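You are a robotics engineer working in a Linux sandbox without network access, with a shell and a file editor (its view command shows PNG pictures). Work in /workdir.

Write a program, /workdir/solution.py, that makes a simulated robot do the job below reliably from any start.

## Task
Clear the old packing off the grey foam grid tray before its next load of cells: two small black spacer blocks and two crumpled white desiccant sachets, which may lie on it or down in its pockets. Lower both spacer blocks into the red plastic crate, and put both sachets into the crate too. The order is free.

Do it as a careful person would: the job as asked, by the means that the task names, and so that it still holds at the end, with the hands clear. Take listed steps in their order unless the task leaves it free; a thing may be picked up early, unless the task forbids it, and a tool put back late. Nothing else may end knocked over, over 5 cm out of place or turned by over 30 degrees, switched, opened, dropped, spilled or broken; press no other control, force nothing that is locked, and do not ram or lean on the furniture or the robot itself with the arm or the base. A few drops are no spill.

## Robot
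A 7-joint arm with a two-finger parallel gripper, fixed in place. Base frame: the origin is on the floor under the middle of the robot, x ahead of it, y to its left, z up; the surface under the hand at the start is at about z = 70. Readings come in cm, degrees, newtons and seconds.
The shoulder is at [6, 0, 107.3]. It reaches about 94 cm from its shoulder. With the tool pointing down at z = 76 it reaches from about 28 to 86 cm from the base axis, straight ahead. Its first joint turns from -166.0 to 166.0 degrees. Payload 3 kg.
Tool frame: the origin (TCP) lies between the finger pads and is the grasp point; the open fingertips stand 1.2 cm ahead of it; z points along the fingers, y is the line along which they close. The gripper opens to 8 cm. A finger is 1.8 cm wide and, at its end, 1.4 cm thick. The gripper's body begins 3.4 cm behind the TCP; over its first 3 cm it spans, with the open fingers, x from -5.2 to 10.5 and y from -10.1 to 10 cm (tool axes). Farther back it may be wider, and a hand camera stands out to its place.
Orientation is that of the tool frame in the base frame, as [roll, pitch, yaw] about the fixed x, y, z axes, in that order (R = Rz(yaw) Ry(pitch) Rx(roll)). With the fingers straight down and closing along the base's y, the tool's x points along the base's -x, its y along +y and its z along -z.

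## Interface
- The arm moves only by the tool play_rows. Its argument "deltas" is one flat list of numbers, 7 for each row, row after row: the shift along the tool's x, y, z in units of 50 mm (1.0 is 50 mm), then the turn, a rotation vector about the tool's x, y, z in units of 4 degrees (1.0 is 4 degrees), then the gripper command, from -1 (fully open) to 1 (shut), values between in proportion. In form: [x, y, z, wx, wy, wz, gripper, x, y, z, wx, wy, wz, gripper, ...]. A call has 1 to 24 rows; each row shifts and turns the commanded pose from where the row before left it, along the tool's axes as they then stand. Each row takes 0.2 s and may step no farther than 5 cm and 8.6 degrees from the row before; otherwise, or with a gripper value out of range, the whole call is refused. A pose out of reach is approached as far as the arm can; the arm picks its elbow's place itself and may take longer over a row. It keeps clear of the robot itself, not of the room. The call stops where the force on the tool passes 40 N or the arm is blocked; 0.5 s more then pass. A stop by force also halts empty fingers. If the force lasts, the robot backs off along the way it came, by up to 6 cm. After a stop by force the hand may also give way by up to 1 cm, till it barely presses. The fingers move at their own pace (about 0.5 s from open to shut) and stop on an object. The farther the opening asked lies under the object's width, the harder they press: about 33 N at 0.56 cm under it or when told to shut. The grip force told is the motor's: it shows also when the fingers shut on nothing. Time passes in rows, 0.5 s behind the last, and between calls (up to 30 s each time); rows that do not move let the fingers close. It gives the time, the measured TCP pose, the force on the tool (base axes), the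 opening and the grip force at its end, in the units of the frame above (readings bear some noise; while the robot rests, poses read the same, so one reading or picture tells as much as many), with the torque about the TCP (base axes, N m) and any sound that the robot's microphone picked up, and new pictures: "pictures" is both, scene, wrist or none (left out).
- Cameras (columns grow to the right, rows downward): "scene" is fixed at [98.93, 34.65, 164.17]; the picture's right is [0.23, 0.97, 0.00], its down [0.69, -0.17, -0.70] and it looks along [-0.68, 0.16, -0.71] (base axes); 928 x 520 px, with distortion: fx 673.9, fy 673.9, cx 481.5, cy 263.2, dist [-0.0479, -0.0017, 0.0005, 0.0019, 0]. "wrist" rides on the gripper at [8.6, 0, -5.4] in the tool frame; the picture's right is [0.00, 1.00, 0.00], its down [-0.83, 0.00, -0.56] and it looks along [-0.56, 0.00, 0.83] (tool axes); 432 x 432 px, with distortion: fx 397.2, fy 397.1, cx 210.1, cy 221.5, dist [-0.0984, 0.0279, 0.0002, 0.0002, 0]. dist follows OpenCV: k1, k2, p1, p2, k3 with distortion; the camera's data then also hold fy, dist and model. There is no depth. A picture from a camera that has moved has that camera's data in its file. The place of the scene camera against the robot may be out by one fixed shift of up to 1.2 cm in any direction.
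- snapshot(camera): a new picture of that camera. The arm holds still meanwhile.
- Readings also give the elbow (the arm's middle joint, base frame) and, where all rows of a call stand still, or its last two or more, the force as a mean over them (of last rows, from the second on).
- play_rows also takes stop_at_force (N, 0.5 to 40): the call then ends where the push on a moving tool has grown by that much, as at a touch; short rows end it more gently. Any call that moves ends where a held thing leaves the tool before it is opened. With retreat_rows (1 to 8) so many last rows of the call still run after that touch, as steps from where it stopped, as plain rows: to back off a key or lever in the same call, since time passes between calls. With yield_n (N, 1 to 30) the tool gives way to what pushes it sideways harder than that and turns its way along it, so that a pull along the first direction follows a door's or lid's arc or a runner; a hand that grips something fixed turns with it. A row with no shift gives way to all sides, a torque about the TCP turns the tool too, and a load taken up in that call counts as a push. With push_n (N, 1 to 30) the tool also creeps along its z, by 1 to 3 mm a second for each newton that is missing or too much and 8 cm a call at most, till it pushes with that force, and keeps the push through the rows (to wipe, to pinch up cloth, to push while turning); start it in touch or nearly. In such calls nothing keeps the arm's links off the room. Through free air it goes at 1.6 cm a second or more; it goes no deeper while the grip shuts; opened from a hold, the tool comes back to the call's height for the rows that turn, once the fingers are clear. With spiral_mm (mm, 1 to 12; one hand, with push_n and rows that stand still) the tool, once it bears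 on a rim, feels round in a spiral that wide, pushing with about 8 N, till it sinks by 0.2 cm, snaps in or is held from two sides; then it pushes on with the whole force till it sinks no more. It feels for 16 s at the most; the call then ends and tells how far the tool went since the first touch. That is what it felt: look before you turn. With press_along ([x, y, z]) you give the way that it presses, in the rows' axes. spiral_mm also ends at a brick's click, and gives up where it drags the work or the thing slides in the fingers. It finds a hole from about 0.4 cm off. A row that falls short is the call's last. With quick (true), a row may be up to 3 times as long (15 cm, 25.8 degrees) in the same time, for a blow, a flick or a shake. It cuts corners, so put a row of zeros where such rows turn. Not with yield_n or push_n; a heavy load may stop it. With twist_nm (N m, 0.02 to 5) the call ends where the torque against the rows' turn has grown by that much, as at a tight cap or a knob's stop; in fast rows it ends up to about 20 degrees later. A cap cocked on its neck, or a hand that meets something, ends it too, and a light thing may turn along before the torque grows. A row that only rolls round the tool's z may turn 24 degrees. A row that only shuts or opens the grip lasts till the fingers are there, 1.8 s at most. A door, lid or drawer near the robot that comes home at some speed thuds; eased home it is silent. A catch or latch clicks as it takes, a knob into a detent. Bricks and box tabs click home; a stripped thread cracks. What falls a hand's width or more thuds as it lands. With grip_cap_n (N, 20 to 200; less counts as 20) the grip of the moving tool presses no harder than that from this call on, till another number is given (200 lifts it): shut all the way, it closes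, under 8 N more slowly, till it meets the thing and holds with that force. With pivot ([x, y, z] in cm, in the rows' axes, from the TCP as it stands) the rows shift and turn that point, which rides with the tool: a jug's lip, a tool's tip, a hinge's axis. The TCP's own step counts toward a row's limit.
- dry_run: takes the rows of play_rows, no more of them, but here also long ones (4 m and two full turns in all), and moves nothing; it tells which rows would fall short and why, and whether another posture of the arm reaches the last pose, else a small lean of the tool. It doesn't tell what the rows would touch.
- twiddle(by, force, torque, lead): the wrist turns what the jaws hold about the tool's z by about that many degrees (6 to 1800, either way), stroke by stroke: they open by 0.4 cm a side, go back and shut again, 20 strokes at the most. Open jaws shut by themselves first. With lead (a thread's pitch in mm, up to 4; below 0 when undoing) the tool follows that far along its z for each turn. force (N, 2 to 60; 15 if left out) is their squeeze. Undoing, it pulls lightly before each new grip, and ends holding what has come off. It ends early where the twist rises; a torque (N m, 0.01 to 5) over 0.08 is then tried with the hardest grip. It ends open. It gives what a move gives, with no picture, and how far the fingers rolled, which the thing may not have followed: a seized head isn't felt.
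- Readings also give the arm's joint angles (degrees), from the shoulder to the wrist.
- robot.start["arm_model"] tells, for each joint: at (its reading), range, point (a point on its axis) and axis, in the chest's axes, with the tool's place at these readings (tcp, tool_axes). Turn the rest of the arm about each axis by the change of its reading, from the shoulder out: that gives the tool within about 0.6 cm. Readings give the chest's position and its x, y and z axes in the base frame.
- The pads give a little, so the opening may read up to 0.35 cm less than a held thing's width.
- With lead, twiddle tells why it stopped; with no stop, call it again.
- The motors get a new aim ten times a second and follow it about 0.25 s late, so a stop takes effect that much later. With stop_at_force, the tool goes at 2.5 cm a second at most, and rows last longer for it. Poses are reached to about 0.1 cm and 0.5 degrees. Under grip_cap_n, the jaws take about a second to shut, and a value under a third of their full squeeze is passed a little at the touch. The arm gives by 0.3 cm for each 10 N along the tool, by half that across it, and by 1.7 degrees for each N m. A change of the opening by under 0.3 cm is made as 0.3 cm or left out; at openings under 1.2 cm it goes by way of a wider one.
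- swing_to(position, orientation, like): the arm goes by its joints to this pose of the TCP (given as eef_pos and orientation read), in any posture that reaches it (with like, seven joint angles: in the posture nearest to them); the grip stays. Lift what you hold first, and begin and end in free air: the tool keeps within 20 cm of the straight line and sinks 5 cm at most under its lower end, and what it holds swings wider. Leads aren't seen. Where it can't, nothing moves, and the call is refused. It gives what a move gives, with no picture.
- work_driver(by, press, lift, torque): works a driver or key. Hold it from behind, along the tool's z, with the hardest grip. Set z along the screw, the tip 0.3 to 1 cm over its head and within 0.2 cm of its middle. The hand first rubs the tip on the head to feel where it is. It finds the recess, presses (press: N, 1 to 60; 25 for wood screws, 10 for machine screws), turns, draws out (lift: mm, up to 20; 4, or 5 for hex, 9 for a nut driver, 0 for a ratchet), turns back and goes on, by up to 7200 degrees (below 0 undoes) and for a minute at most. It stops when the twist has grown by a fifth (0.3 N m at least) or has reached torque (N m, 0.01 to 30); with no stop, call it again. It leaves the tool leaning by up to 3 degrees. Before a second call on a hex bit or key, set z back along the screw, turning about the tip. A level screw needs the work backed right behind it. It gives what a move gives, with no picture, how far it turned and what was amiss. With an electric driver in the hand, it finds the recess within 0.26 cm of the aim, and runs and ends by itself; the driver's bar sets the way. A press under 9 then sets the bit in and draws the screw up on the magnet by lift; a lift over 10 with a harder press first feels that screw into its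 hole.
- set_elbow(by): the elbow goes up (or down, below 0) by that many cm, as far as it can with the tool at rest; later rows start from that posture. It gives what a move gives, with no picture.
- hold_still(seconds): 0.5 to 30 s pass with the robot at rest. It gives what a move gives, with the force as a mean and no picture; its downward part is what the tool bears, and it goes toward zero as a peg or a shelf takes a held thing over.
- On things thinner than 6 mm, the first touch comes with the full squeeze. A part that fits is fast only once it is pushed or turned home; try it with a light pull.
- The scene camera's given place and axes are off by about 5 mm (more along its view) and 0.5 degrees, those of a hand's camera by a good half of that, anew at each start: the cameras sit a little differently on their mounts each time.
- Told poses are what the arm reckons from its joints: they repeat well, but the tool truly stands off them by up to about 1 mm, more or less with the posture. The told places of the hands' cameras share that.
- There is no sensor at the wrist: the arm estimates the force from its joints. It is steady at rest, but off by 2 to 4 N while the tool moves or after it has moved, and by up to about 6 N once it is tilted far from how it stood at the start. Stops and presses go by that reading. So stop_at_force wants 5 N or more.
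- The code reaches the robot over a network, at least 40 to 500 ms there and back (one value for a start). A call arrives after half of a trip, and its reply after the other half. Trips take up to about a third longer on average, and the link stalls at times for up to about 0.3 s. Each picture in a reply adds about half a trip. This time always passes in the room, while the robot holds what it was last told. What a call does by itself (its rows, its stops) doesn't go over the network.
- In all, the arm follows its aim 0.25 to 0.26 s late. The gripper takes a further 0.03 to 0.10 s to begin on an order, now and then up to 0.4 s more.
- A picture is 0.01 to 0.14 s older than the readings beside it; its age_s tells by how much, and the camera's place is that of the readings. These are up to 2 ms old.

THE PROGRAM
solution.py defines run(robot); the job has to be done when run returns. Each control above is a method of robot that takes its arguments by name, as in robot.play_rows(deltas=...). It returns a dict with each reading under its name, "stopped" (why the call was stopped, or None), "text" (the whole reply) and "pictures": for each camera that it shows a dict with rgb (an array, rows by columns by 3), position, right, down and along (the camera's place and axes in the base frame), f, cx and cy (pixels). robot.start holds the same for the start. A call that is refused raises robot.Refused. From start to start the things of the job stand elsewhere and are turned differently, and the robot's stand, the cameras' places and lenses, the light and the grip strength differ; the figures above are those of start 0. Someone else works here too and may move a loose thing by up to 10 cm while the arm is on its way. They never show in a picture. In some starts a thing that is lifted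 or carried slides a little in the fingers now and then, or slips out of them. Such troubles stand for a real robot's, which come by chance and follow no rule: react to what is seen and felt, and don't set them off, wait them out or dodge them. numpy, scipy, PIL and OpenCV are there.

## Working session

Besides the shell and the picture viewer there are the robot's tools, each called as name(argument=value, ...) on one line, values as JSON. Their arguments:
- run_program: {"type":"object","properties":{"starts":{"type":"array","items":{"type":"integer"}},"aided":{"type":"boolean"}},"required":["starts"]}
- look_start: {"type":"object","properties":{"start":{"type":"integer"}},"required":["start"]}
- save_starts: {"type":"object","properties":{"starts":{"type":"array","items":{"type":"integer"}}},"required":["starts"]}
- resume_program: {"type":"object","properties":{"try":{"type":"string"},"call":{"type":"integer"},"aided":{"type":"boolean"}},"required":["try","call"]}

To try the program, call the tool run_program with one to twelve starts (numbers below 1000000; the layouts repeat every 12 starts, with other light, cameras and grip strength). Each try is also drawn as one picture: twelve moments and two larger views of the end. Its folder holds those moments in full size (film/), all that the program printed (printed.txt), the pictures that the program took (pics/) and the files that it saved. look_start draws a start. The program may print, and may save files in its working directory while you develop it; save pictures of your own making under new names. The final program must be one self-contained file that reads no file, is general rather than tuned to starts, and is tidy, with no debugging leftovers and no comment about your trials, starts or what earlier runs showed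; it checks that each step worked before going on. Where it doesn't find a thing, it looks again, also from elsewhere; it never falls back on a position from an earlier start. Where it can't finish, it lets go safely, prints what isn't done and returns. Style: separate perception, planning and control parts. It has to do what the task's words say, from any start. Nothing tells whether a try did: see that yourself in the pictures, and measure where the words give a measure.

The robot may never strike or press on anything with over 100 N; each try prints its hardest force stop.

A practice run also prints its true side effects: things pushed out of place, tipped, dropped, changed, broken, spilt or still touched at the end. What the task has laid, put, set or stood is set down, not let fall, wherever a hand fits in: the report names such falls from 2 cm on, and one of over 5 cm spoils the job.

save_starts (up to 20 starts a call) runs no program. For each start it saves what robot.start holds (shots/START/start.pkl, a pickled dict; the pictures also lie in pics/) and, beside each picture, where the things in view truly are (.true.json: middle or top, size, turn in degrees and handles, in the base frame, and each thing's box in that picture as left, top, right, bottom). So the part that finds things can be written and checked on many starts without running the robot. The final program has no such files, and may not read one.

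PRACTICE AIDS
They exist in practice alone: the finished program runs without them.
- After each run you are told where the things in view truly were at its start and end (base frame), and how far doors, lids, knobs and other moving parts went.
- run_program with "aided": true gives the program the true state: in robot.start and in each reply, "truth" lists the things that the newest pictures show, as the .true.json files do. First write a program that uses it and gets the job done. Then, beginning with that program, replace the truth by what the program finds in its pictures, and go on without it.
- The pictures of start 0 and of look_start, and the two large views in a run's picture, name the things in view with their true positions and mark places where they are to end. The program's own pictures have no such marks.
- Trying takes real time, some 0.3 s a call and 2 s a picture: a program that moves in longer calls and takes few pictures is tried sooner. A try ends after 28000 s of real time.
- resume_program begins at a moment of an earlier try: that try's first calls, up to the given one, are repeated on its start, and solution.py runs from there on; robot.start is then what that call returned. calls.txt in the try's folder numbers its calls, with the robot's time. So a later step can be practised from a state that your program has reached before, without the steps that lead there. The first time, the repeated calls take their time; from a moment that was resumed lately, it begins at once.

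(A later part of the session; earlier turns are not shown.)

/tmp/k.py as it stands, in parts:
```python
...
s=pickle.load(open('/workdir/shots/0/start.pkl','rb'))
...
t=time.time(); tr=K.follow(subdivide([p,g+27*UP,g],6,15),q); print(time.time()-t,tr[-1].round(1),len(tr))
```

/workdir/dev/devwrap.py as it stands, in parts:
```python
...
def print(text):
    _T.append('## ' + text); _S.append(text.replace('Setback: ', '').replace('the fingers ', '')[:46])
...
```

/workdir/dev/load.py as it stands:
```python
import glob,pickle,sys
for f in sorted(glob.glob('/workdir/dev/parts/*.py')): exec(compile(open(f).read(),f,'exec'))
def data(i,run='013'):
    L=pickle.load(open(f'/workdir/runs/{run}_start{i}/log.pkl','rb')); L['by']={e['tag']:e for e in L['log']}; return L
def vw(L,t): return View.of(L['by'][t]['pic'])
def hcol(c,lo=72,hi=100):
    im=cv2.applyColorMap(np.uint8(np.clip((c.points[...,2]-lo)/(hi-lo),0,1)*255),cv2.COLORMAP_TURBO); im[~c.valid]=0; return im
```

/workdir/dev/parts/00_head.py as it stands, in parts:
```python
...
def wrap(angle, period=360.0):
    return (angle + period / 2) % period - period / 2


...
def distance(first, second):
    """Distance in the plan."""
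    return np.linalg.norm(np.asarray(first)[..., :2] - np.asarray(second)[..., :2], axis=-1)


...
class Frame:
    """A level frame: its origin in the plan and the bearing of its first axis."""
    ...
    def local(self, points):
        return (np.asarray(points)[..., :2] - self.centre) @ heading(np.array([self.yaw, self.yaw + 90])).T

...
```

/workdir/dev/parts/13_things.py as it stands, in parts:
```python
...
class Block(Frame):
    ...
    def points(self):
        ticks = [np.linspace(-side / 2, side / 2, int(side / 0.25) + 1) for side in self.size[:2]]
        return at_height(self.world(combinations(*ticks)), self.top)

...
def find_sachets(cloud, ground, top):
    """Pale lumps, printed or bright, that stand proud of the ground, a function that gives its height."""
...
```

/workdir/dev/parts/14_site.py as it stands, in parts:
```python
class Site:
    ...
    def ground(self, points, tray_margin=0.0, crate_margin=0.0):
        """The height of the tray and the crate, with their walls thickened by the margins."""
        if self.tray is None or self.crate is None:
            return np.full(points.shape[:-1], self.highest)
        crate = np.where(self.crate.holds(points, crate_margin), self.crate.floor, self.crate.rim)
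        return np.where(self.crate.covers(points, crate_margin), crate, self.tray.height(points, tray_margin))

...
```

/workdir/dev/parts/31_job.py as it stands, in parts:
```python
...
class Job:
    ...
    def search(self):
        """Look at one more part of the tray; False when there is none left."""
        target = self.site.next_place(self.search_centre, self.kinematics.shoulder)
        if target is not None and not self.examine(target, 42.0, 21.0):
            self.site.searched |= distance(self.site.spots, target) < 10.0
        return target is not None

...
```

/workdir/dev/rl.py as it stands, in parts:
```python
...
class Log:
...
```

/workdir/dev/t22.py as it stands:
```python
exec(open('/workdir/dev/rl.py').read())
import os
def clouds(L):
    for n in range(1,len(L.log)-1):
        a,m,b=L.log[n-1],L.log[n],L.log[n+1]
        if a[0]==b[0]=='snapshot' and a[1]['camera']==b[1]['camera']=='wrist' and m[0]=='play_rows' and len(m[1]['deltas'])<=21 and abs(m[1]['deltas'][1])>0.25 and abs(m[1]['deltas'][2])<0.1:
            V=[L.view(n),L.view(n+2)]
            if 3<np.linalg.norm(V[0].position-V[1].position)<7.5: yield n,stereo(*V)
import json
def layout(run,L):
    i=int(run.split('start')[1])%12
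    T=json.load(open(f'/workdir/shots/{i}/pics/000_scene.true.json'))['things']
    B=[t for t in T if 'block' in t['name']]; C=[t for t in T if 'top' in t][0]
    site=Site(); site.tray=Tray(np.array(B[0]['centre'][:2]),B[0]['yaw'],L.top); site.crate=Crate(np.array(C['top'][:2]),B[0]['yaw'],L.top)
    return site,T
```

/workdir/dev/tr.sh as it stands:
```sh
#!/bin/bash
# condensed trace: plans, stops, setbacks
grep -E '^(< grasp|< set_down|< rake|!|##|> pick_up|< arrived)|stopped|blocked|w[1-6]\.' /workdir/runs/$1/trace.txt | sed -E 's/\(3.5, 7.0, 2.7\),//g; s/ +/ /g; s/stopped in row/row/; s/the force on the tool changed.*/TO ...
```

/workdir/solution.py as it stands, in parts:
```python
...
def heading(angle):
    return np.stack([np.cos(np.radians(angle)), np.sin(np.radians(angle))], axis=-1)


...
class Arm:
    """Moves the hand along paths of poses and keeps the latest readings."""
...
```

```bash
cd /workdir; python - <<'E'
exec(open('/workdir/dev/t22.py').read())
L=Log('025_start48')
for n in (124,125): print([l for l in L.log[n-1][2]['text'].split('\n') if not re.match('t:|eef|orient|contact|moment|grip|chest|elbow',l)])
rows=[]
for d in sorted(glob.glob('/workdir/runs/02[235]_*')):
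    i=int(d.split('start')[1])%12
    S=[t for t in json.load(open(f'/workdir/shots/{i}/pics/000_scene.true.json'))['things'] if 'sachet' in t['name']]
    lines=open(d+'/trace.txt').read().split('\n')
    for k,l in enumerate(lines):
        m=re.match(r'\s+\d+ t\S+ n12\s+\[(.*?)\] \[(.*?)\] w([\d.]+) F\[(.*?)\]',l)
        if m and lines[k+1].startswith('> set_down') and 1<float(m.group(3))<6:
            p=np.array(eval(m.group(1))); s=min(S,key=lambda t:distance(t['centre'],p)); az=float(m.group(2).split()[0])
            ws=[]
            for x in lines[k+1:k+16]:
                w=re.search(r' w([\d.]+) ',x)
                if w:
                    if float(w.group(1))>7: break
                    ws.append(float(w.group(1)))
            off=Frame(np.array(s['centre'][:2]),s['yaw']+90).local(p)
            rows.append((s['centre'][2],round(p[2]-s['centre'][2],1),round(off[0],1),round(wrap(az-s['yaw']-90,180)),float(m.group(3)),ws[0],ws[-1],eval(m.group(4))[2]))
for z in (82.2,82.9):
    print(z,'dz along yaw w0 w1 wend Fz'); print(' | '.join(' '.join(str(x) for x in r[1:]) for r in sorted(rows) if r[0]==z))
E
```

```text
['joint angles: [74.2, 60.5, -3.8, 28.3, 3.3, 91.1, -36.0]', 'out of reach, approached as far as the arm can: row 10 (row 10: the arm is stretched; short by 3.6 cm and 2.0 degrees)', "joints allow a turn about the tool's z of: [160.0, -170.0]"]
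['joint angles: [76.4, 44.6, -3.1, 58.1, -5.8, 74.8, -58.1]', "joints allow a turn about the tool's z of: [190.0, -160.0]"]
82.2 dz along yaw w0 w1 wend Fz
-0.5 -0.6 -6 4.79 4.79 4.76 8.0 | -0.4 -0.6 -6 4.85 4.85 4.83 3.6 | -0.4 -0.5 0 4.52 4.52 4.52 5.6 | -0.4 -0.4 8 4.2 4.2 4.2 6.7 | -0.4 -0.3 -2 4.84 4.84 4.82 3.3 | -0.4 -0.2 1 4.91 4.88 4.88 7.5 | -0.4 -0.2 9 4.19 4.19 4.15 7.3 | -0.4 -0.1 6 4.21 4.21 4.21 9.1 | -0.3 -0.7 2 4.44 4.44 4.38 9.2 | -0.3 -0.6 -5 4.45 4.45 4.43 4.1 | -0.3 -0.4 0 4.5 4.5 4.35 3.6 | -0.3 -0.3 6 4.79 4.67 4.67 5.7 | -0.3 -0.3 9 4.35 4.35 4.26 8.5 | -0.3 -0.2 -7 4.86 4.84 4.84 7.9 | -0.3 -0.2 10 4.72 4.52 4.52 6.6 | -0.3 -0.1 4 4.26 4.28 4.26 3.0 | -0.3 -0.1 10 4.18 4.14 4.14 8.3 | -0.2 -0.4 -2 4.69 4.69 4.67 2.3 | -0.2 -0.3 3 4.51 4.51 4.51 2.1 | -0.2 -0.1 0 4.75 4.75 4.73 3.7 | -0.2 0.0 -10 4.79 4.76 4.76 2.3 | -0.2 0.1 -12 4.84 4.84 4.8 4.0 | -0.2 0.2 -6 4.92 4.88 4.77 2.3 | -0.1 -0.7 -2 4.56 4.56 4.56 4.5 | -0.1 -0.4 -9 4.62 4.62 4.56 2.4 | -0.1 -0.4 -7 4.62 4.62 4.59 0.0 | -0.1 -0.3 -4 4.32 4.32 4.28 0.0 | -0.1 -0.3 2 4.72 4.72 4.72 3.3 | -0.1 -0.1 -4 4.76 4.76 4.76 -0.4 | -0.1 0.1 -2 4.53 4.4 4.4 7.3 | -0.1 0.1 -1 4.51 4.51 4.37 2.0 | -0.0 -0.3 -8 4.95 4.95 4.95 1.6 | 0.0 -0.3 -5 4.59 4.59 4.56 2.4 | 0.1 -0.5 -2 4.65 4.65 4.65 0.7 | 0.1 3.4 21 3.61 3.56 3.56 15.4
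82.9 dz along yaw w0 w1 wend Fz
0.0 -0.5 -9 4.42 3.88 0.0 1.6 | 0.0 -0.5 -8 4.23 4.23 3.8 3.0 | 0.2 -0.4 -10 4.26 4.26 4.26 1.0 | 0.3 -0.3 -7 4.45 4.45 4.45 0.4 | 0.3 -0.3 14 4.03 4.03 4.03 0.2 | 0.3 -0.0 -7 3.99 4.01 4.01 -0.3 | 0.6 -0.4 -12 4.08 4.07 4.06 5.0 | 0.6 -0.3 -11 3.6 3.54 3.54 9.1 | 0.7 -0.5 -8 4.05 3.88 3.86 5.4 | 0.7 -0.3 4 4.05 3.96 3.96 4.0 | 0.7 -0.1 11 3.5 3.5 3.47 2.1 | 0.7 0.0 -4 3.66 3.66 3.66 5.7 | 0.8 -0.3 -11 4.04 3.85 3.85 7.8 | 0.8 -0.1 -5 4.08 4.05 4.05 5.8 | 0.8 0.0 -11 3.96 3.88 3.8 9.1 | 0.8 -0.0 -9 3.88 3.66 3.66 7.7 | 0.8 -0.0 -7 3.81 3.83 3.67 3.4 | 0.8 0.1 -12 3.56 3.56 3.53 5.9 | 0.8 0.5 -13 3.68 3.65 3.65 7.2 | 0.9 -0.4 -12 3.71 3.7 3.68 10.1 | 0.9 -0.4 -9 3.78 3.78 3.67 9.8 | 0.9 -0.3 -11 3.96 3.89 2.41 4.3 | 0.9 -0.3 -9 3.81 3.64 3.61 7.9 | 0.9 -0.2 -8 3.98 3.82 3.82 9.2 | 0.9 -0.1 -9 4.03 3.92 3.92 7.2 | 0.9 0.1 -4 3.92 3.92 3.92 4.8 | 1.0 -0.5 -8 3.81 3.81 3.74 3.6 | 1.0 -0.4 -9 4.0 3.96 3.96 5.4 | 1.0 -0.3 -11 3.75 3.73 3.75 8.6 | 1.0 -0.1 -11 3.7 3.66 3.66 5.2 | 1.0 -0.0 -9 3.78 3.71 3.71 7.5 | 1.1 -0.3 -11 3.53 3.53 3.44 9.1 | 1.1 -0.2 -9 3.55 3.49 3.49 8.9 | 1.1 -0.1 -9 3.54 3.47 3.47 9.8 | 1.2 -1.7 -10 2.82 2.82 2.41 5.6 | 1.2 0.1 -7 3.98 3.85 3.77 5.0
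```

```bash
cd /workdir; cat > dev/t26.py <<'E'
exec(open('/workdir/dev/t22.py').read())
out={82.2:[],82.9:[]}
for run in sys.argv[1:]:
    L=Log(run); site,T=layout(run,L); S=[t for t in T if 'sachet' in t['name']]
    for n,c in clouds(L):
        if c.views[0].position[2]>113: continue
        for s in find_sachets(c,lambda p:site.ground(p,.6,.6),L.top):
            t=min(S,key=lambda t:distance(t['centre'],s.centre))
            if distance(t['centre'],s.centre)<2 and distance(c.views[0].position,s.centre)<9 and s.top>83:
                a=s.local(s.points)[:,0]
                out[t['centre'][2]].append(f"{s.top:.1f}/{np.percentile(s.points[np.abs(a)<1.5,2],98):.1f}/{np.percentile(s.points[np.abs(a)<2.5,2],90):.1f}")
for k,v in out.items(): print(k,' '.join(v))
E
python dev/t26.py 025_start{44,45,46,47,48,49} & python dev/t26.py 025_start{50,51,52,53,54,55}; wait
```

```text
82.2 86.3/85.8/85.4 85.5/85.4/84.9 85.5/85.4/84.8 85.9/85.5/85.0 85.7/85.4/85.0 85.7/85.2/84.7
82.9 88.0/86.5/86.0 87.9/86.4/85.6 87.6/86.4/85.7 87.6/86.4/85.6 87.3/86.3/85.7 86.9/86.3/85.6 87.6/86.4/85.8
82.2 85.8/85.6/85.0 86.1/85.3/84.5 86.0/85.2/84.4 85.7/85.3/84.8 85.4/85.3/84.6 85.7/85.5/84.9
82.9 87.5/86.2/85.6 87.3/86.0/85.2 87.5/86.1/85.7 87.2/85.6/84.8 86.9/85.9/84.8 87.6/86.3/85.8
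```

```bash
cd /workdir; dev/tr.sh 025_start44 | sed -n '61,72p'; sed -n '204,208p' runs/025_start44/calls.txt; cp solution.py dev/bak/sol_025.py; python - <<'E'
src=''.join(open(f).read() for f in sorted(__import__('glob').glob('/workdir/dev/parts/*.py')))
open('/workdir/solution.py','w').write(src+'''
def run(robot):
    a=Arm(robot); a.opening=0.0
    for k in range(12):
        o=robot.play_rows(deltas=[0.05*0.9986,0,0.05*0.052*%s,0,0,0,1.0],pictures='wrist')
        T=o['truth']; T=T['things'] if isinstance(T,dict) else T
        print(o['eef_pos'],o['contact_force'],o['moment'],(o['stopped'] or '')[:50],[(t['centre'],t['yaw'],t['tilt']) for t in T if 'block' in t['name'] and t['centre'][2]<80])
'''%'-1')
E
python - <<'E'
exec(open('/workdir/dev/rl.py').read())
L=Log('025_start44'); np.set_printoptions(precision=4); print(np.reshape(L.log[206][1]['deltas'],(-1,7))[:2])
E
```

```text
< rake = [Plan([ 47.5 13.3 78.3 135. -3. 0. ],0.0,z 104.2),[ 2.8 -2.8 0. 0. 0. 0. ]] 
 221 t431.2 n18 {5} [47.43, 13.18, 78.29] [135. -3.] w0.0 row 13: TOUCH
 223 t435.5 n8 {18} [50.0, 10.85, 78.28] [135. -3.] w0.0 row 8: the force on the tool passed its limit at 40 N (the 
< rake = True 
> pick_up(Block([49.5 11.2],42,74.3,0.81))
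< grasp = Plan([51.8 9.4 76.8 44.2 0. 0. ],8.0,z 104.2) 
 238 t467.0 n4 [51.8, 9.41, 76.86] [44. -0.] w6.94 
< set_down = Plan([ 41.5 57.8 83.8 135. 0. 0. ],8.0,z 101.4) 
 239 t469.6 n7 [51.61, 9.37, 101.45] [44. -0.] w6.93 
 243 t481.2 n11 {6} [41.57, 57.79, 84.08] [135. -0.] w6.93 row 10: TOUCH
< arrived_in_crate = True 
## Done: both spacer blocks and both sachets are in the crate.
204 395.3 s play_rows
205 397.9 s play_rows
206 399.6 s play_rows
207 401.2 s play_rows
208 402.4 s play_rows
[[0.0888 0.0002 0.0045 0.     0.     0.     1.    ]
 [0.0888 0.0002 0.0045 0.     0.     0.     1.    ]]
```

```bash
cd /workdir; sed -i 's/0.05\*0.052\*-1/0.05*0.052/' solution.py; tail -8 solution.py | head -5 | cut -c1-120
```

```text
    Job(robot).clear_tray(robot.Refused)

def run(robot):
    a=Arm(robot); a.opening=0.0
    for k in range(12):
```

resume_program(try="025_start44", call=206, aided=true)

```text
start 44: the program ran to its end; ended at 414 s after 12 calls; force stops 1, the hardest at 40 N; side effects: none; picture: runs/026_start44/film.png
truly, at the start (base frame, cm): spacer block middle [22.5, 36.7, 75.7], turned 45.0 degrees; reject crate top [50.9, 50.9, 81.3], turned 135.0 degrees; spacer block middle [52.0, 7.2, 75.7], turned 45.0 degrees; desiccant sachet middle [36.2, 13.8, 82.2], turned 45.0 degrees; desiccant sachet middle [7.9, 41.8, 82.9], turned 45.0 degrees
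truly, at the end (base frame, cm): spacer block middle [51.1, 41.1, 82.6], turned 45.0 degrees; spacer block middle [49.1, 11.5, 75.7], turned 43.0 degrees; desiccant sachet middle [61.3, 51.5, 85.6], turned -39.0 degrees; desiccant sachet middle [58.2, 41.7, 86.3], turned -134.0 degrees; reject crate middle [50.8, 51.0, 88.6], turned 135.0 degrees
[47.42, 13.09, 78.54] [-1.6, -2.5, 0.9] [0.37, -0.13, -0.05] stopped in row 1: the force on the tool passed its [([49.0, 11.5, 75.7], 43.0, 0)]
[47.55, 12.89, 78.38] [-1.4, 0.8, 0.5] [0.01, -0.23, 0.04]  [([49.1, 11.5, 75.7], 43.0, 0)]
[47.75, 12.71, 78.38] [-0.1, -0.5, 0.7] [0.04, -0.13, 0.06]  [([49.1, 11.5, 75.7], 43.0, 0)]
[47.92, 12.52, 78.4] [-0.2, -0.8, 0.5] [0.08, -0.17, 0.0]  [([49.1, 11.5, 75.7], 43.0, 0)]
[48.13, 12.38, 78.4] [-0.9, -0.4, 1.4] [0.02, -0.26, -0.05]  [([49.1, 11.5, 75.7], 43.0, 0)]
[48.28, 12.21, 78.4] [-1.0, -0.1, 0.7] [0.07, -0.18, -0.19]  [([49.1, 11.5, 75.7], 43.0, 0)]
[48.46, 12.03, 78.42] [0.0, -0.7, 0.6] [0.07, -0.16, -0.14]  [([49.1, 11.5, 75.7], 43.0, 0)]
[48.67, 11.84, 78.41] [-0.4, -1.1, 1.1] [0.19, -0.12, -0.03]  [([49.1, 11.5, 75.7], 43.0, 0)]
[48.8, 11.63, 78.42] [-1.8, -1.2, 0.8] [0.1, -0.33, -0.03]  [([49.1, 11.5, 75.7], 43.0, 0)]
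[49.04, 11.53, 78.4] [-2.3, 0.3, 0.9] [-0.13, -0.41, 0.1]  [([49.1, 11.5, 75.7], 43.0, 0)]
[49.18, 11.34, 78.42] [-2.4, 0.2, 1.1] [-0.07, -0.43, 0.03]  [([49.1, 11.5, 75.7], 43.0, 0)]
[49.4, 11.13, 78.42] [-1.6, 0.4, 1.4] [-0.07, -0.44, -0.02]  [([49.1, 11.5, 75.7], 43.0, 0)]
```

```bash
cd /workdir; cat > dev/mkrake.py <<'E'
import sys,glob
src=''.join(open(f).read() for f in sorted(glob.glob('/workdir/dev/parts/*.py')))
open('/workdir/solution.py','w').write(src+'''
def run(robot):
    a=Arm(robot); a.opening=0.0; a.pose[3]=135+wrap(a.pose[3]-135)
    def show(tag):
        o=robot.snapshot(camera='wrist'); T=o['truth']; T=T['things'] if isinstance(T,dict) else T
        print(tag,o['eef_pos'],o['contact_force'],(a.stopped or '')[15:60],[(t['centre'],t['yaw']) for t in T if 'block' in t['name'] and t['centre'][2]<80])
    d=np.r_[-heading(135),0,0,0,0]
'''+'\n'.join('    '+l for l in sys.argv[1].split(';'))+'\n')
E
python dev/mkrake.py "a.move(a.pose-UP*0.05,step=0.05);show('p');a.move(a.pose+d*1.5,step=0.15);show('s');a.move(a.pose+d*2,step=0.3);show('s')"
```

```text
(no output)
```

resume_program(try="025_start44", call=205, aided=true)

```text
start 44: the program crashed; ended at 399 s after 2 calls; force stops 0; side effects: none; picture: runs/027_start44/film.png
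truly, at the start (base frame, cm): spacer block middle [22.5, 36.7, 75.7], turned 45.0 degrees; reject crate top [50.9, 50.9, 81.3], turned 135.0 degrees; spacer block middle [52.0, 7.2, 75.7], turned 45.0 degrees; desiccant sachet middle [36.2, 13.8, 82.2], turned 45.0 degrees; desiccant sachet middle [7.9, 41.8, 82.9], turned 45.0 degrees
truly, at the end (base frame, cm): spacer block middle [51.1, 41.1, 82.6], turned 45.0 degrees; spacer block middle [49.0, 11.6, 75.7], turned 43.0 degrees; desiccant sachet middle [61.3, 51.5, 85.6], turned -39.0 degrees; desiccant sachet middle [58.2, 41.7, 86.3], turned -134.0 degrees; reject crate middle [50.8, 51.0, 88.6], turned 135.0 degrees
Traceback (most recent call last):
  File "solution.py", line 1475, in run
    show('p')
    ~~~~^^^^^
  File "solution.py", line 1472, in show
    print(tag,o['eef_pos'],o['contact_force'],(a.stopped or '')[15:60],[(t['centre'],t['yaw']) for t in T if 'block' in t['name'] and t['centre'][2]<80])
              ~^^^^^^^^^^^
KeyError: 'eef_pos'
```

```bash
cd /workdir; ls; ls dev dev/parts dev/bak; wc -l dev/parts/*; cat dev/build.sh; cat dev/ed.py
```

```text
__pycache__
dev
pics
runs
shots
solution.py
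start0
dev:
aided1.py
aided2.py
bak
build.sh
cal.pkl
collect.py
devsab.py
devwrap.py
ds.py
ed.py
hooktest.py
jt.py
lib.txt
lib2.txt
load.py
m0.png
m1.png
m2.png
mkrake.py
mont.py
mw.png
o.png
o1.py
o2.py
parts
rl.py
s2.py
sab.sh
sheet.png
sheet.py
t1.py
t10.py
t10b.py
t11.py
t12.py
t13.py
t14.py
t15.py
t16.py
t17.py
t18.py
t19.py
t2.py
t20.py
t21.py
t22.py
t23.py
t24.py
t25.py
t26.py
t3.py
t4.py
t5.py
t6.py
t7.py
t8.py
t9.py
tr.sh
util.py

dev/bak:
parts_022
parts_023b
sol_025.py

dev/parts:
00_head.py
10_view.py
11_tray.py
12_crate.py
13_things.py
14_site.py
20_kin.py
21_plan.py
30_arm.py
31_job.py
  112 dev/parts/00_head.py
  121 dev/parts/10_view.py
  123 dev/parts/11_tray.py
   79 dev/parts/12_crate.py
  212 dev/parts/13_things.py
   99 dev/parts/14_site.py
   72 dev/parts/20_kin.py
  246 dev/parts/21_plan.py
   58 dev/parts/30_arm.py
  344 dev/parts/31_job.py
 1466 total
#!/bin/bash
cd /workdir; cat dev/parts/*.py > solution.py; [ "$1" = final ] || cat dev/devwrap.py >> solution.py; python -m py_compile solution.py && wc -l solution.py
def sub(p,*pairs):
    p='/workdir/dev/parts/'+p; s=open(p).read()
    for a,b in pairs:
        assert a in s,(p,a); s=s.replace(a,b)
    open(p,'w').write(s)
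```

```bash
cd /workdir; cat dev/parts/00_head.py dev/parts/20_kin.py dev/parts/21_plan.py
```

```text
"""Clear two spacer blocks and two desiccant sachets off a foam grid tray into a red crate.

Lengths are in cm and angles in degrees, in the robot's base frame. A pose is an array
[x, y, z, azimuth, lean, roll]: with the fingers down, the azimuth is the bearing of the tool's -x,
a positive lean tips the fingers toward that bearing, and the roll turns them about it.
"""
from dataclasses import dataclass, field, replace

import cv2
import numpy as np
from scipy import ndimage, optimize
from scipy.spatial import ConvexHull, KDTree
from scipy.spatial.transform import Rotation

# Sizes of the parts. The tray's u runs across its pockets and its v along them.
POCKET = np.array([7.8, 18.0])
POCKET_MOUTH = np.array([8.1, 18.3])
POCKET_PITCH = np.array([12.46, 20.85])
POCKET_DEPTH = 5.7
CRATE_OUTER = np.array([30.0, 40.0])
CRATE_INNER = np.array([26.2, 36.2])
CRATE_HEIGHT = 17.0
CRATE_FLOOR = 1.2
BLOCK = (3.5, 7.0, 2.7)
SACHET_LENGTH = 11.5
SLOT_DEPTH = 2.2
ROBOT_RADIUS = 24.0
TABLE_HEIGHT = 70.0
TRAY_THICKNESS = 10.0
WANTED = {"block": 2, "sachet": 2}

# The hand, in the tool's axes.
FULL_OPENING = 8.0
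FINGER_TIP = 1.2
FINGER_HALF_WIDTH = 0.9
CAMERA_PLACE = np.array([8.6, 0.0, -5.4])
CAMERA_SLANT = 34.3
TOOL_DOWN = np.diag([-1.0, 1.0, -1.0])
UP = np.array([0.0, 0.0, 1.0, 0.0, 0.0, 0.0])


# ======================================================================================== geometry

def wrap(angle, period=360.0):
    return (angle + period / 2) % period - period / 2


def heading(angle):
    return np.stack([np.cos(np.radians(angle)), np.sin(np.radians(angle))], axis=-1)


def bearing(vector):
    return np.degrees(np.arctan2(vector[..., 1], vector[..., 0]))


def at_height(xy, z):
    xy = np.asarray(xy, float)
    return np.concatenate([xy, np.broadcast_to(z, xy.shape[:-1])[..., None]], axis=-1)


def combinations(*values):
    """Every combination of the given values, one to a row."""
    return np.stack(np.meshgrid(*values, indexing="ij"), axis=-1).reshape(-1, len(values)).astype(float)


def tool_axes(pose):
    angles = np.asarray(pose, float)[..., 3:] * [1, -1, 1]
    return Rotation.from_euler("ZYX", angles, degrees=True).as_matrix() @ TOOL_DOWN


def pose_with(tool_point, place, angles):
    """The pose or poses with these angles that bring a point of the tool to a place."""
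    place, angles = np.broadcast_arrays(np.asarray(place, float), np.asarray(angles, float))
    pose = np.concatenate([place, angles], axis=-1)
    pose[..., :3] -= np.einsum("...ij,...j->...i", tool_axes(pose), np.asarray(tool_point, float))
    return pose


def distance(first, second):
    """Distance in the plan."""
    return np.linalg.norm(np.asarray(first)[..., :2] - np.asarray(second)[..., :2], axis=-1)


@dataclass(frozen=True, eq=False)
class Frame:
    """A level frame: its origin in the plan and the bearing of its first axis."""
    centre: np.ndarray
    yaw: float

    def local(self, points):
        return (np.asarray(points)[..., :2] - self.centre) @ heading(np.array([self.yaw, self.yaw + 90])).T

    def world(self, uv):
        return self.centre + np.asarray(uv) @ heading(np.array([self.yaw, self.yaw + 90]))


def reading_to_pose(reply, near_azimuth):
    axes = Rotation.from_euler("xyz", reply["orientation"], degrees=True).as_matrix()
    azimuth, pitch, roll = Rotation.from_matrix(axes @ TOOL_DOWN).as_euler("ZYX", degrees=True)
    return np.array([*reply["eef_pos"], near_azimuth + wrap(azimuth - near_azimuth), -pitch, roll])


def subdivide(waypoints, step, turn):
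    """Poses through the waypoints, no more than a step and a turn apart."""
    path = [np.asarray(waypoints[0], float)]
    for goal in waypoints[1:]:
        change = goal - path[-1]
        count = int(np.ceil(max(np.linalg.norm(change[:3]) / step, np.linalg.norm(change[3:]) / turn, 1e-6)))
        path.extend(np.linspace(path[-1], goal, count + 1)[1:])


# ======================================================================================== planning

class Kinematics:
    """The arm's chain, to foresee its reach, its joint limits and the place of its wrist."""

    SHORTEST_REACH = 22.5
    LONGEST_REACH = 71.3
    WRIST_BEHIND = 20.7
    WRIST_ASIDE = 8.8

    def __init__(self, start):
        model, chest = start["arm_model"], np.array(start["chest axes"])
        self.at = np.array(model["at"])
        self.limits = np.array(model["range"]) + [4.0, -4.0]
        self.points = np.array(model["point"]) @ chest + start["chest position"]
        self.axes = np.array(model["axis"]) @ chest
        self.tcp = np.array(model["tcp"]) @ chest + start["chest position"]
        self.tool = tool_axes(reading_to_pose(start, 0.0))
        self.shoulder = self.points[1]

    def chain(self, joints):
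        """Points on the joints' axes, those axes, the TCP and the tool's axes."""
        steps = Rotation.from_rotvec(self.axes * np.radians(joints - self.at)[:, None]).as_matrix()
        turn, shift, points, axes = np.eye(3), np.zeros(3), [], []
        for point, axis, step in zip(self.points, self.axes, steps):
            points.append(turn @ point + shift)
            axes.append(turn @ axis)
            turn = turn @ step
            shift = points[-1] - turn @ point
        return np.array(points), np.array(axes), turn @ self.tcp + shift, turn @ self.tool

    def wrist(self, poses):
        """The wrist's centre and its axis, to the left, with the elbow up."""
        fingers = tool_axes(poses)[..., 2]
        flange = poses[..., :3] - self.WRIST_BEHIND * fingers
        left = np.cross(flange - self.shoulder, fingers)
        left /= np.linalg.norm(left, axis=-1, keepdims=True)
        return flange + self.WRIST_ASIDE * np.cross(left, fingers), left

    def within_reach(self, poses):
        reach = np.linalg.norm(self.wrist(poses)[0] - self.shoulder, axis=-1)
        return (reach < self.LONGEST_REACH) & (reach > self.SHORTEST_REACH)

    def unwind(self, poses):
        """The same poses with the azimuth that keeps the last joint nearest its middle."""
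        poses = np.array(poses, float)
        middle = bearing(poses[..., :2] - self.shoulder[:2]) - self.limits[6].mean()
        poses[..., 3] = middle + wrap(poses[..., 3] - middle)
        return poses

    def posture(self, pose):
        """The joint angles for a pose with the elbow up, or None where they are out of range."""
        toward, tool = float(bearing(pose[:2] - self.shoulder[:2])), tool_axes(pose)
        joints = np.array([toward, 10.0, 0.0, 100.0, 0.0, 70.0, toward - pose[3]])
        for _ in range(30):
            points, axes, tcp, turn = self.chain(joints)
            error = np.r_[pose[:3] - tcp, 30.0 * Rotation.from_matrix(tool @ turn.T).as_rotvec()]
            if np.linalg.norm(error) < 0.1:
                return joints if np.all((self.limits[:, 0] < joints) & (joints < self.limits[:, 1])) else None
            jacobian = np.vstack([np.cross(axes, tcp - points).T, 30.0 * axes.T]) * (np.arange(7) != 2)
            step = np.degrees(jacobian.T @ np.linalg.solve(jacobian @ jacobian.T + 4.0 * np.eye(6), error))
            joints = joints + step * min(1.0, 25.0 / np.abs(step).max())
        return None

    def wrist_points(self, poses):
        """Points under the wrist and its fork."""
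        centre, left = self.wrist(poses)
        rings = [at_height(size * heading(np.arange(0, 360, 30)), -np.sqrt(1 - size ** 2)) for size in (0.35, 0.7, 0.95)]
        return np.concatenate([(centre + aside * left)[:, None] + radius * np.vstack(rings)
                               for aside, radius in ((0.0, 5.4), (4.5, 5.3), (9.0, 5.2))], axis=1)


OVERTRAVEL = {"block": 0.5, "sachet": 1.5}
SWING_SAG = 5.0


def box_points(x, y, *levels):
    return combinations(*[np.linspace(low, high, int(np.ceil((high - low) / 2.0)) + 1) for low, high in (x, y)], levels)


HAND_BODY = np.vstack([
    box_points((-2.0, 2.0), (-10.2, 10.2), -3.5),
    box_points((-3.2, 3.2), (-10.2, 10.2), -5.5),
    box_points((-5.2, -3.2), (-4.0, 4.0), -4.4, -8.3),
    box_points((7.5, 11.1), (-2.5, 2.5), -4.9, -8.5),
    box_points((4.0, 6.0), (-2.0, 2.0), -8.5),
    box_points((-4.4, 4.4), (-3.0, 3.0), -10.0, -15.5),
    box_points((-2.0, 2.0), (-8.8, 8.8), -13.0)])


def hand_shape(opening, load=None):
    """Points on the hand and its load, in the tool's axes, for one opening or an array of them."""
    x, side, z = combinations((-1.0, 1.0), (-1, 1), [FINGER_TIP, FINGER_TIP, *np.linspace(-0.75, -2.75, 9)]).T
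    thickness = np.interp(z, (-2.75, -0.75), (2.6, 1.4)) * (np.arange(len(z)) % 11 > 0)
    y = side * (np.asarray(opening, float)[..., None] / 2 + thickness)
    fingers = np.stack(np.broadcast_arrays(x, y, z), axis=-1)
    body = HAND_BODY if load is None else np.vstack([HAND_BODY, load])
    return np.concatenate([fingers, np.broadcast_to(body, fingers.shape[:-2] + body.shape)], axis=-2)


def carried_shape(thing, pose):
    """Points on a thing's top and under it, in the axes of the tool that holds it."""
    _, keep = np.unique(np.round(thing.points[:, :2] / 1.2), axis=0, return_index=True)
    top = thing.points[keep]
    return (np.vstack([top, thing.underside(top)]) - pose[:3]) @ tool_axes(pose)


class Obstacles:
    """The heights that the hand has to keep above, with a margin round them."""

    CELL, HALF = 0.5, 260

    def __init__(self, site, things, margin=0.0):
        self.site, self.margin = site, margin
        points = np.vstack([site.clutter, *[thing.points for thing in things]])
        heights = np.zeros((2 * self.HALF,) * 2, np.float32)
        np.maximum.at(heights, self._cells(points), points[:, 2])
        size = 2 * round((0.8 + margin) / self.CELL) + 1
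        self.heights = cv2.dilate(heights, cv2.getStructuringElement(cv2.MORPH_ELLIPSE, (size, size)))

    def _cells(self, points):
        cells = np.clip(np.round(points[..., :2] / self.CELL) + self.HALF, 0, 2 * self.HALF - 1).astype(int)
        return cells[..., 0], cells[..., 1]

    def height(self, points):
        ground = self.site.ground(points, 0.05 + self.margin, 0.8 + self.margin)
        return np.maximum(ground, self.heights[self._cells(points)])

    def lowest(self, poses, shape):
        """The height of the TCP at which a shape, lowered at each pose, would first touch."""
        points = shape @ tool_axes(poses).transpose(0, 2, 1)
        return (self.height(points + poses[:, None, :3]) - points[..., 2]).max(axis=1)


@dataclass(frozen=True, eq=False)
class Plan:
    """A way through free air that ends straight above a goal, and the joint angles at its end."""
    route: list
    posture: np.ndarray
    goal: np.ndarray
    opening: float


def block_grasps(block, obstacles):
    """Poses that take a block by two opposite faces, their openings and their costs."""
    axis, flip, skew, shift, slide, lean, slack = combinations(
        (0, 1), (0, 180), (-22, -14, -7, 0, 7, 14, 22), (-0.25, 0, 0.25), (-1.2, -0.6, 0, 0.6, 1.2),
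        (-16, -8, 0, 8, 16), (0.9, 2.4)).T
    span, face = (np.take(block.size, index.astype(int)) for index in (axis, 1 - axis))
    slope = np.tan(np.radians(np.abs(skew)))
    needed = span * np.hypot(1, slope) + 2 * FINGER_HALF_WIDTH * slope + 2 * np.abs(shift)
    openings = np.minimum(needed + slack, FULL_OPENING)
    spare = (openings - needed) / 2
    square = block.yaw + 90 * (1 - axis) + flip
    places = block.centre + slide[:, None] * heading(square) + shift[:, None] * heading(square + skew + 90)
    poses = np.column_stack([at_height(places, 0.0), square + skew, lean, 0 * lean])
    lowest = np.maximum(*(obstacles.lowest(poses, hand_shape(width)) for width in (openings, span)))
    poses[:, 2] = np.maximum(lowest + 0.3, block.top - 2.8)
    overlap = block.top - poses[:, 2] + FINGER_TIP
    costs = (4 * np.maximum(2.3 - overlap, 0) + np.abs(skew) / 6 + 1.2 * np.abs(slide) + np.abs(lean) / 6
             + 3 * np.maximum(0.8 - spare, 0) + np.abs(shift))
    fit = (overlap > 1.0) & (spare > 0.2) & (np.abs(slide) + span / 2 * slope < face / 2 - 0.2)
    return poses[fit], openings[fit], costs[fit]


def sachet_grasps(sachet, obstacles):
    """Poses that take a sachet low down across its middle, their openings and their costs."""
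    poses, costs = [], []
    for turn, slide in combinations(range(0, 360, 15), (-2.4, -1.2, 0, 1.2, 2.4)):
        frame = Frame(sachet.centre, sachet.yaw + turn)
        along, across = frame.local(sachet.points).T
        between = (np.abs(along - slide) < 1.5) & (sachet.points[:, 2] > sachet.top - 6.5)
        if between.sum() > 20:
            low, high = np.percentile(across[between], (1, 99))
            for lean in (-16, -8, 0, 8, 16):
                poses.append([*frame.world([slide, (low + high) / 2]), 0.0, frame.yaw, lean, 0.0])
                costs.append(2 * max(high - low - 7.0, 0) + abs(wrap(turn, 180)) / 15 + 0.8 * slide ** 2 + abs(lean) / 8)
    poses = np.reshape(poses, (-1, 6))
    lowest = np.maximum(*(obstacles.lowest(poses, hand_shape(width)) for width in (FULL_OPENING, 4.0)))
    poses[:, 2] = np.maximum(lowest + 0.2, sachet.top - 4.0)
    depth = sachet.top - poses[:, 2]
    fit = depth > 0.0
    return poses[fit], np.full(fit.sum(), FULL_OPENING), (np.array(costs) + 1.5 * (4.0 - depth))[fit]


class Planner:
    """Chooses poses to look, grasp, rake and set down, and the ways to them, from where the arm stands."""

    def __init__(self, site, kinematics, arm):
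        self.site, self.kinematics, self.arm = site, kinematics, arm

    def _route(self, goal, load, around):
        """Waypoints up and round the shoulder to above a goal. A load is turned only once it is over the crate."""
        pose, axis = self.arm.pose, self.kinematics.shoulder[:2]
        count = 2 + int(distance(pose, goal) / 3.5)
        arc, first = np.linspace(pose, goal, count), bearing(pose[:2] - axis)
        swept = np.linspace(0, wrap(bearing(goal[:2] - axis) - first), count)
        arc[:, :2] = axis + np.linspace(distance(pose, axis), distance(goal, axis), count)[:, None] * heading(first + swept)
        if load is not None:
            turning = np.r_[False, self.site.crate.holds(arc[1:-1], 4.0), True]
            arc[:, 3:] = pose[3:] + np.outer(np.cumsum(turning) / turning.sum(), goal[3:] - pose[3:] - [swept[-1], 0, 0])
            arc[:, 3] += swept
        level = around.lowest(subdivide(arc, 4.0, 15.0), hand_shape(FULL_OPENING, load)).max() + 1.8
        if load is None:
            level = max(level, self.site.highest + FINGER_TIP + 1.0) + SWING_SAG
        arc[:, 2] = np.maximum(arc[:, 2], level)
        return [arc[0], *arc, arc[-1]]

    def _cheapest(self, poses, costs, openings=FULL_OPENING, load=None, deeper=0.0):
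        """The plan for the cheapest of the poses that the arm can get to, or None."""
        poses = self.kinematics.unwind(poses)
        costs = costs + np.abs(poses[:, 3] - self.arm.pose[3]) / 180
        openings = np.broadcast_to(openings, len(poses))
        wrists = self.kinematics.wrist_points(poses - UP * deeper)
        fit = np.all(wrists[..., 2] > Obstacles(self.site, self.site.things).height(wrists) + 0.3, axis=1)
        fit &= self.kinematics.within_reach(poses)
        order, around = np.argsort(costs), Obstacles(self.site, self.site.things, 2.0)
        for k in order[fit[order]][:400]:
            route = self._route(poses[k], load, around)
            if self.kinematics.within_reach(route[-1]):
                above, below = (self.kinematics.posture(pose) for pose in (route[-1], poses[k]))
                if above is not None and below is not None and np.abs(above - below).max() < 60:
                    return Plan(route, above, poses[k], float(openings[k]))
        return None

    def view(self, target, range_, azimuth=None, slant=10.0, base=0.0):
        """A plan to look at a target; the goal is the left end of a stereo base."""
        turns, slants = combinations(range(-180, 180, 15), range(0, 50, 5)).T
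        azimuths = turns + (self.arm.pose[3] if azimuth is None else azimuth)
        sight = at_height(heading(azimuths) * np.sin(np.radians(slants))[:, None], -np.cos(np.radians(slants)))
        eyes = target - range_ * sight
        angles = np.column_stack([azimuths, slants - CAMERA_SLANT, 0 * slants])
        left, right = (pose_with(CAMERA_PLACE + [0, side * base / 2, 0], eyes, angles) for side in (1, -1))
        around = Obstacles(self.site, self.site.things, 3.0)
        fit = self.site.in_sight(eyes, target[None]) & self.kinematics.within_reach(right)
        for poses in (left, right):
            fit &= around.lowest(poses, hand_shape(FULL_OPENING)) + 2.5 < poses[:, 2]
        costs = (np.abs(slants - slant) / 8 + (azimuth is not None) * np.abs(turns) / 45
                 + 0.3 * np.maximum(38 - distance(left, self.kinematics.shoulder), 0))
        return self._cheapest(left[fit], costs[fit]) if fit.any() else None

    def grasp(self, thing, tried):
        """A plan to grasp a thing, if possible otherwise than in the poses already tried."""
        others = [other for other in self.site.things if other is not thing]
        sample = block_grasps if thing.kind == "block" else sachet_grasps
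        roomy, tight = (sample(thing, Obstacles(self.site, others, margin)) for margin in (0.25, 0.0))
        poses, openings = (np.concatenate([roomy[k], tight[k]]) for k in (0, 1))
        costs = np.r_[roomy[2], tight[2] + 0.8]
        if len(poses) == 0:
            return None
        costs += np.abs(wrap(poses[:, 3] - bearing(thing.centre - self.site.crate.centre))) / 120
        for pose in tried:
            costs += 2.5 * np.exp(-(wrap(poses[:, 3] - pose[3]) / 25) ** 2 - (distance(poses, pose) / 1.5) ** 2)
        return self._cheapest(poses, costs, openings)

    def rake(self, block):
        """A plan to set the shut fingers on a block's edge at its pocket's end, and the stroke that draws it in."""
        tray = self.site.tray
        offsets, middle = tray.pocket_offset(block.points), tray.pocket_offset(block.centre)
        if block.top > tray.top or abs(middle[1]) < 1.0:
            return None, None
        side, depth = np.sign(middle[1]), tray.top - block.top
        along = side * (middle[1] + (tray.local(block.points) - tray.local(block.centre))[:, 1])
        gap = POCKET[1] / 2 - along.max()
        lean = np.clip(np.arctan2(gap - 0.47, depth), *np.radians([3, 18]))
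        setback = max(depth * np.tan(lean) + 0.25, gap - 0.35)
        edge = [np.clip(offsets[along > along.max() - 0.5, 0].mean(), -1.5, 1.5), side * (POCKET[1] / 2 - setback)]
        place = at_height(tray.world(tray.local(block.centre) - middle + edge), block.top)
        pose = pose_with([-FINGER_HALF_WIDTH, 0, FINGER_TIP], place, [tray.yaw + 90 * side, -np.degrees(lean), 0])
        stroke = np.r_[-heading(pose[3]) * np.clip(abs(middle[1]) - 0.5, 2.0, 4.0), 0, 0, 0, 0]
        others = Obstacles(self.site, [other for other in self.site.things if other is not block])
        if others.lowest(np.array([pose, pose + stroke]), HAND_BODY).max() > pose[2] - 0.3:
            return None, None
        return self._cheapest(pose[None], np.zeros(1), 0.0), stroke

    def crate_poses(self, shape, most_lean, extra):
        """Poses, over a grid and some extra places, in which the hand and its load fit between the crate's walls."""
        crate, poses = self.site.crate, []
        for turn, lean in combinations(range(0, 360, 90), np.linspace(-most_lean, most_lean, 9)):
            axes = tool_axes([0, 0, 0, turn, lean, 0])
            points = hand_shape(FULL_OPENING, shape) @ axes.T
            inside = points[points[:, 2] < CRATE_HEIGHT + min((shape @ axes[2]).min() + 1.0, -2.0), :2]
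            low, high = 1.05 - CRATE_INNER / 2 - inside.min(axis=0), CRATE_INNER / 2 - 1.05 - inside.max(axis=0)
            if np.all(low < high):
                grid = combinations(np.linspace(low[0], high[0], 9), np.linspace(low[1], high[1], 13))
                places = crate.world(np.vstack([grid, *[np.clip(crate.local(place), low, high) for place in extra]]))
                poses += [[*place, crate.rim + 4.0, crate.yaw + turn, lean, 0.0] for place in places]
        poses = np.reshape(poses, (-1, 6))
        return poses[self.kinematics.within_reach(poses)]

    def set_down(self, kind, shape, avoid):
        """A plan to stand a carried shape in the crate, on free floor if there is any, away from places to avoid."""
        crate, block, blocks = self.site.crate, kind == "block", self.site.stored("block")
        poses = self.crate_poses(shape, 12 if block else 24, [other.centre for other in blocks])
        if len(poses) == 0:
            return None
        stored = blocks + self.site.stored("sachet")
        filled = Obstacles(self.site, stored, 0.2)
        on_floor, resting = Obstacles(self.site, []).lowest(poses, shape), filled.lowest(poses, shape)
        poses[:, 2] = resting
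        pressed = np.maximum(filled.lowest(poses, hand_shape(FULL_OPENING)) - resting + (0.5 if block else 1.0), 0)
        apart = np.min([distance(poses, thing.centre) for thing in stored] + [np.full(len(poses), 14.0)], axis=0)
        costs = ((resting - on_floor) * (8.0 if block else 1.5) + pressed * (8.0 if block else 1.0)
                 + np.abs(poses[:, 4]) * (0.5 if block else 0.12) - 0.2 * distance(poses, crate.centre) - 0.2 * apart)
        for other in blocks if block else []:
            costs -= 10.0 * (distance(poses, other.centre) < 0.8)
        for place, radius in avoid:
            costs += 8.0 * np.maximum(1 - (distance(poses, place) / radius) ** 2, 0)
        fit = resting < crate.rim - 2.0
        return self._cheapest(poses[fit], costs[fit], load=shape, deeper=OVERTRAVEL[kind]) if fit.any() else None

    def room_for_block(self):
        """The place that the next block would take in the crate, as one to avoid."""
        block = Block(np.zeros(2), 0.0, BLOCK, 0.4 - BLOCK[2])
        plan = self.set_down("block", carried_shape(block, np.zeros(6)), [])
        return [] if plan is None else [(plan.goal, 12.0)]
```

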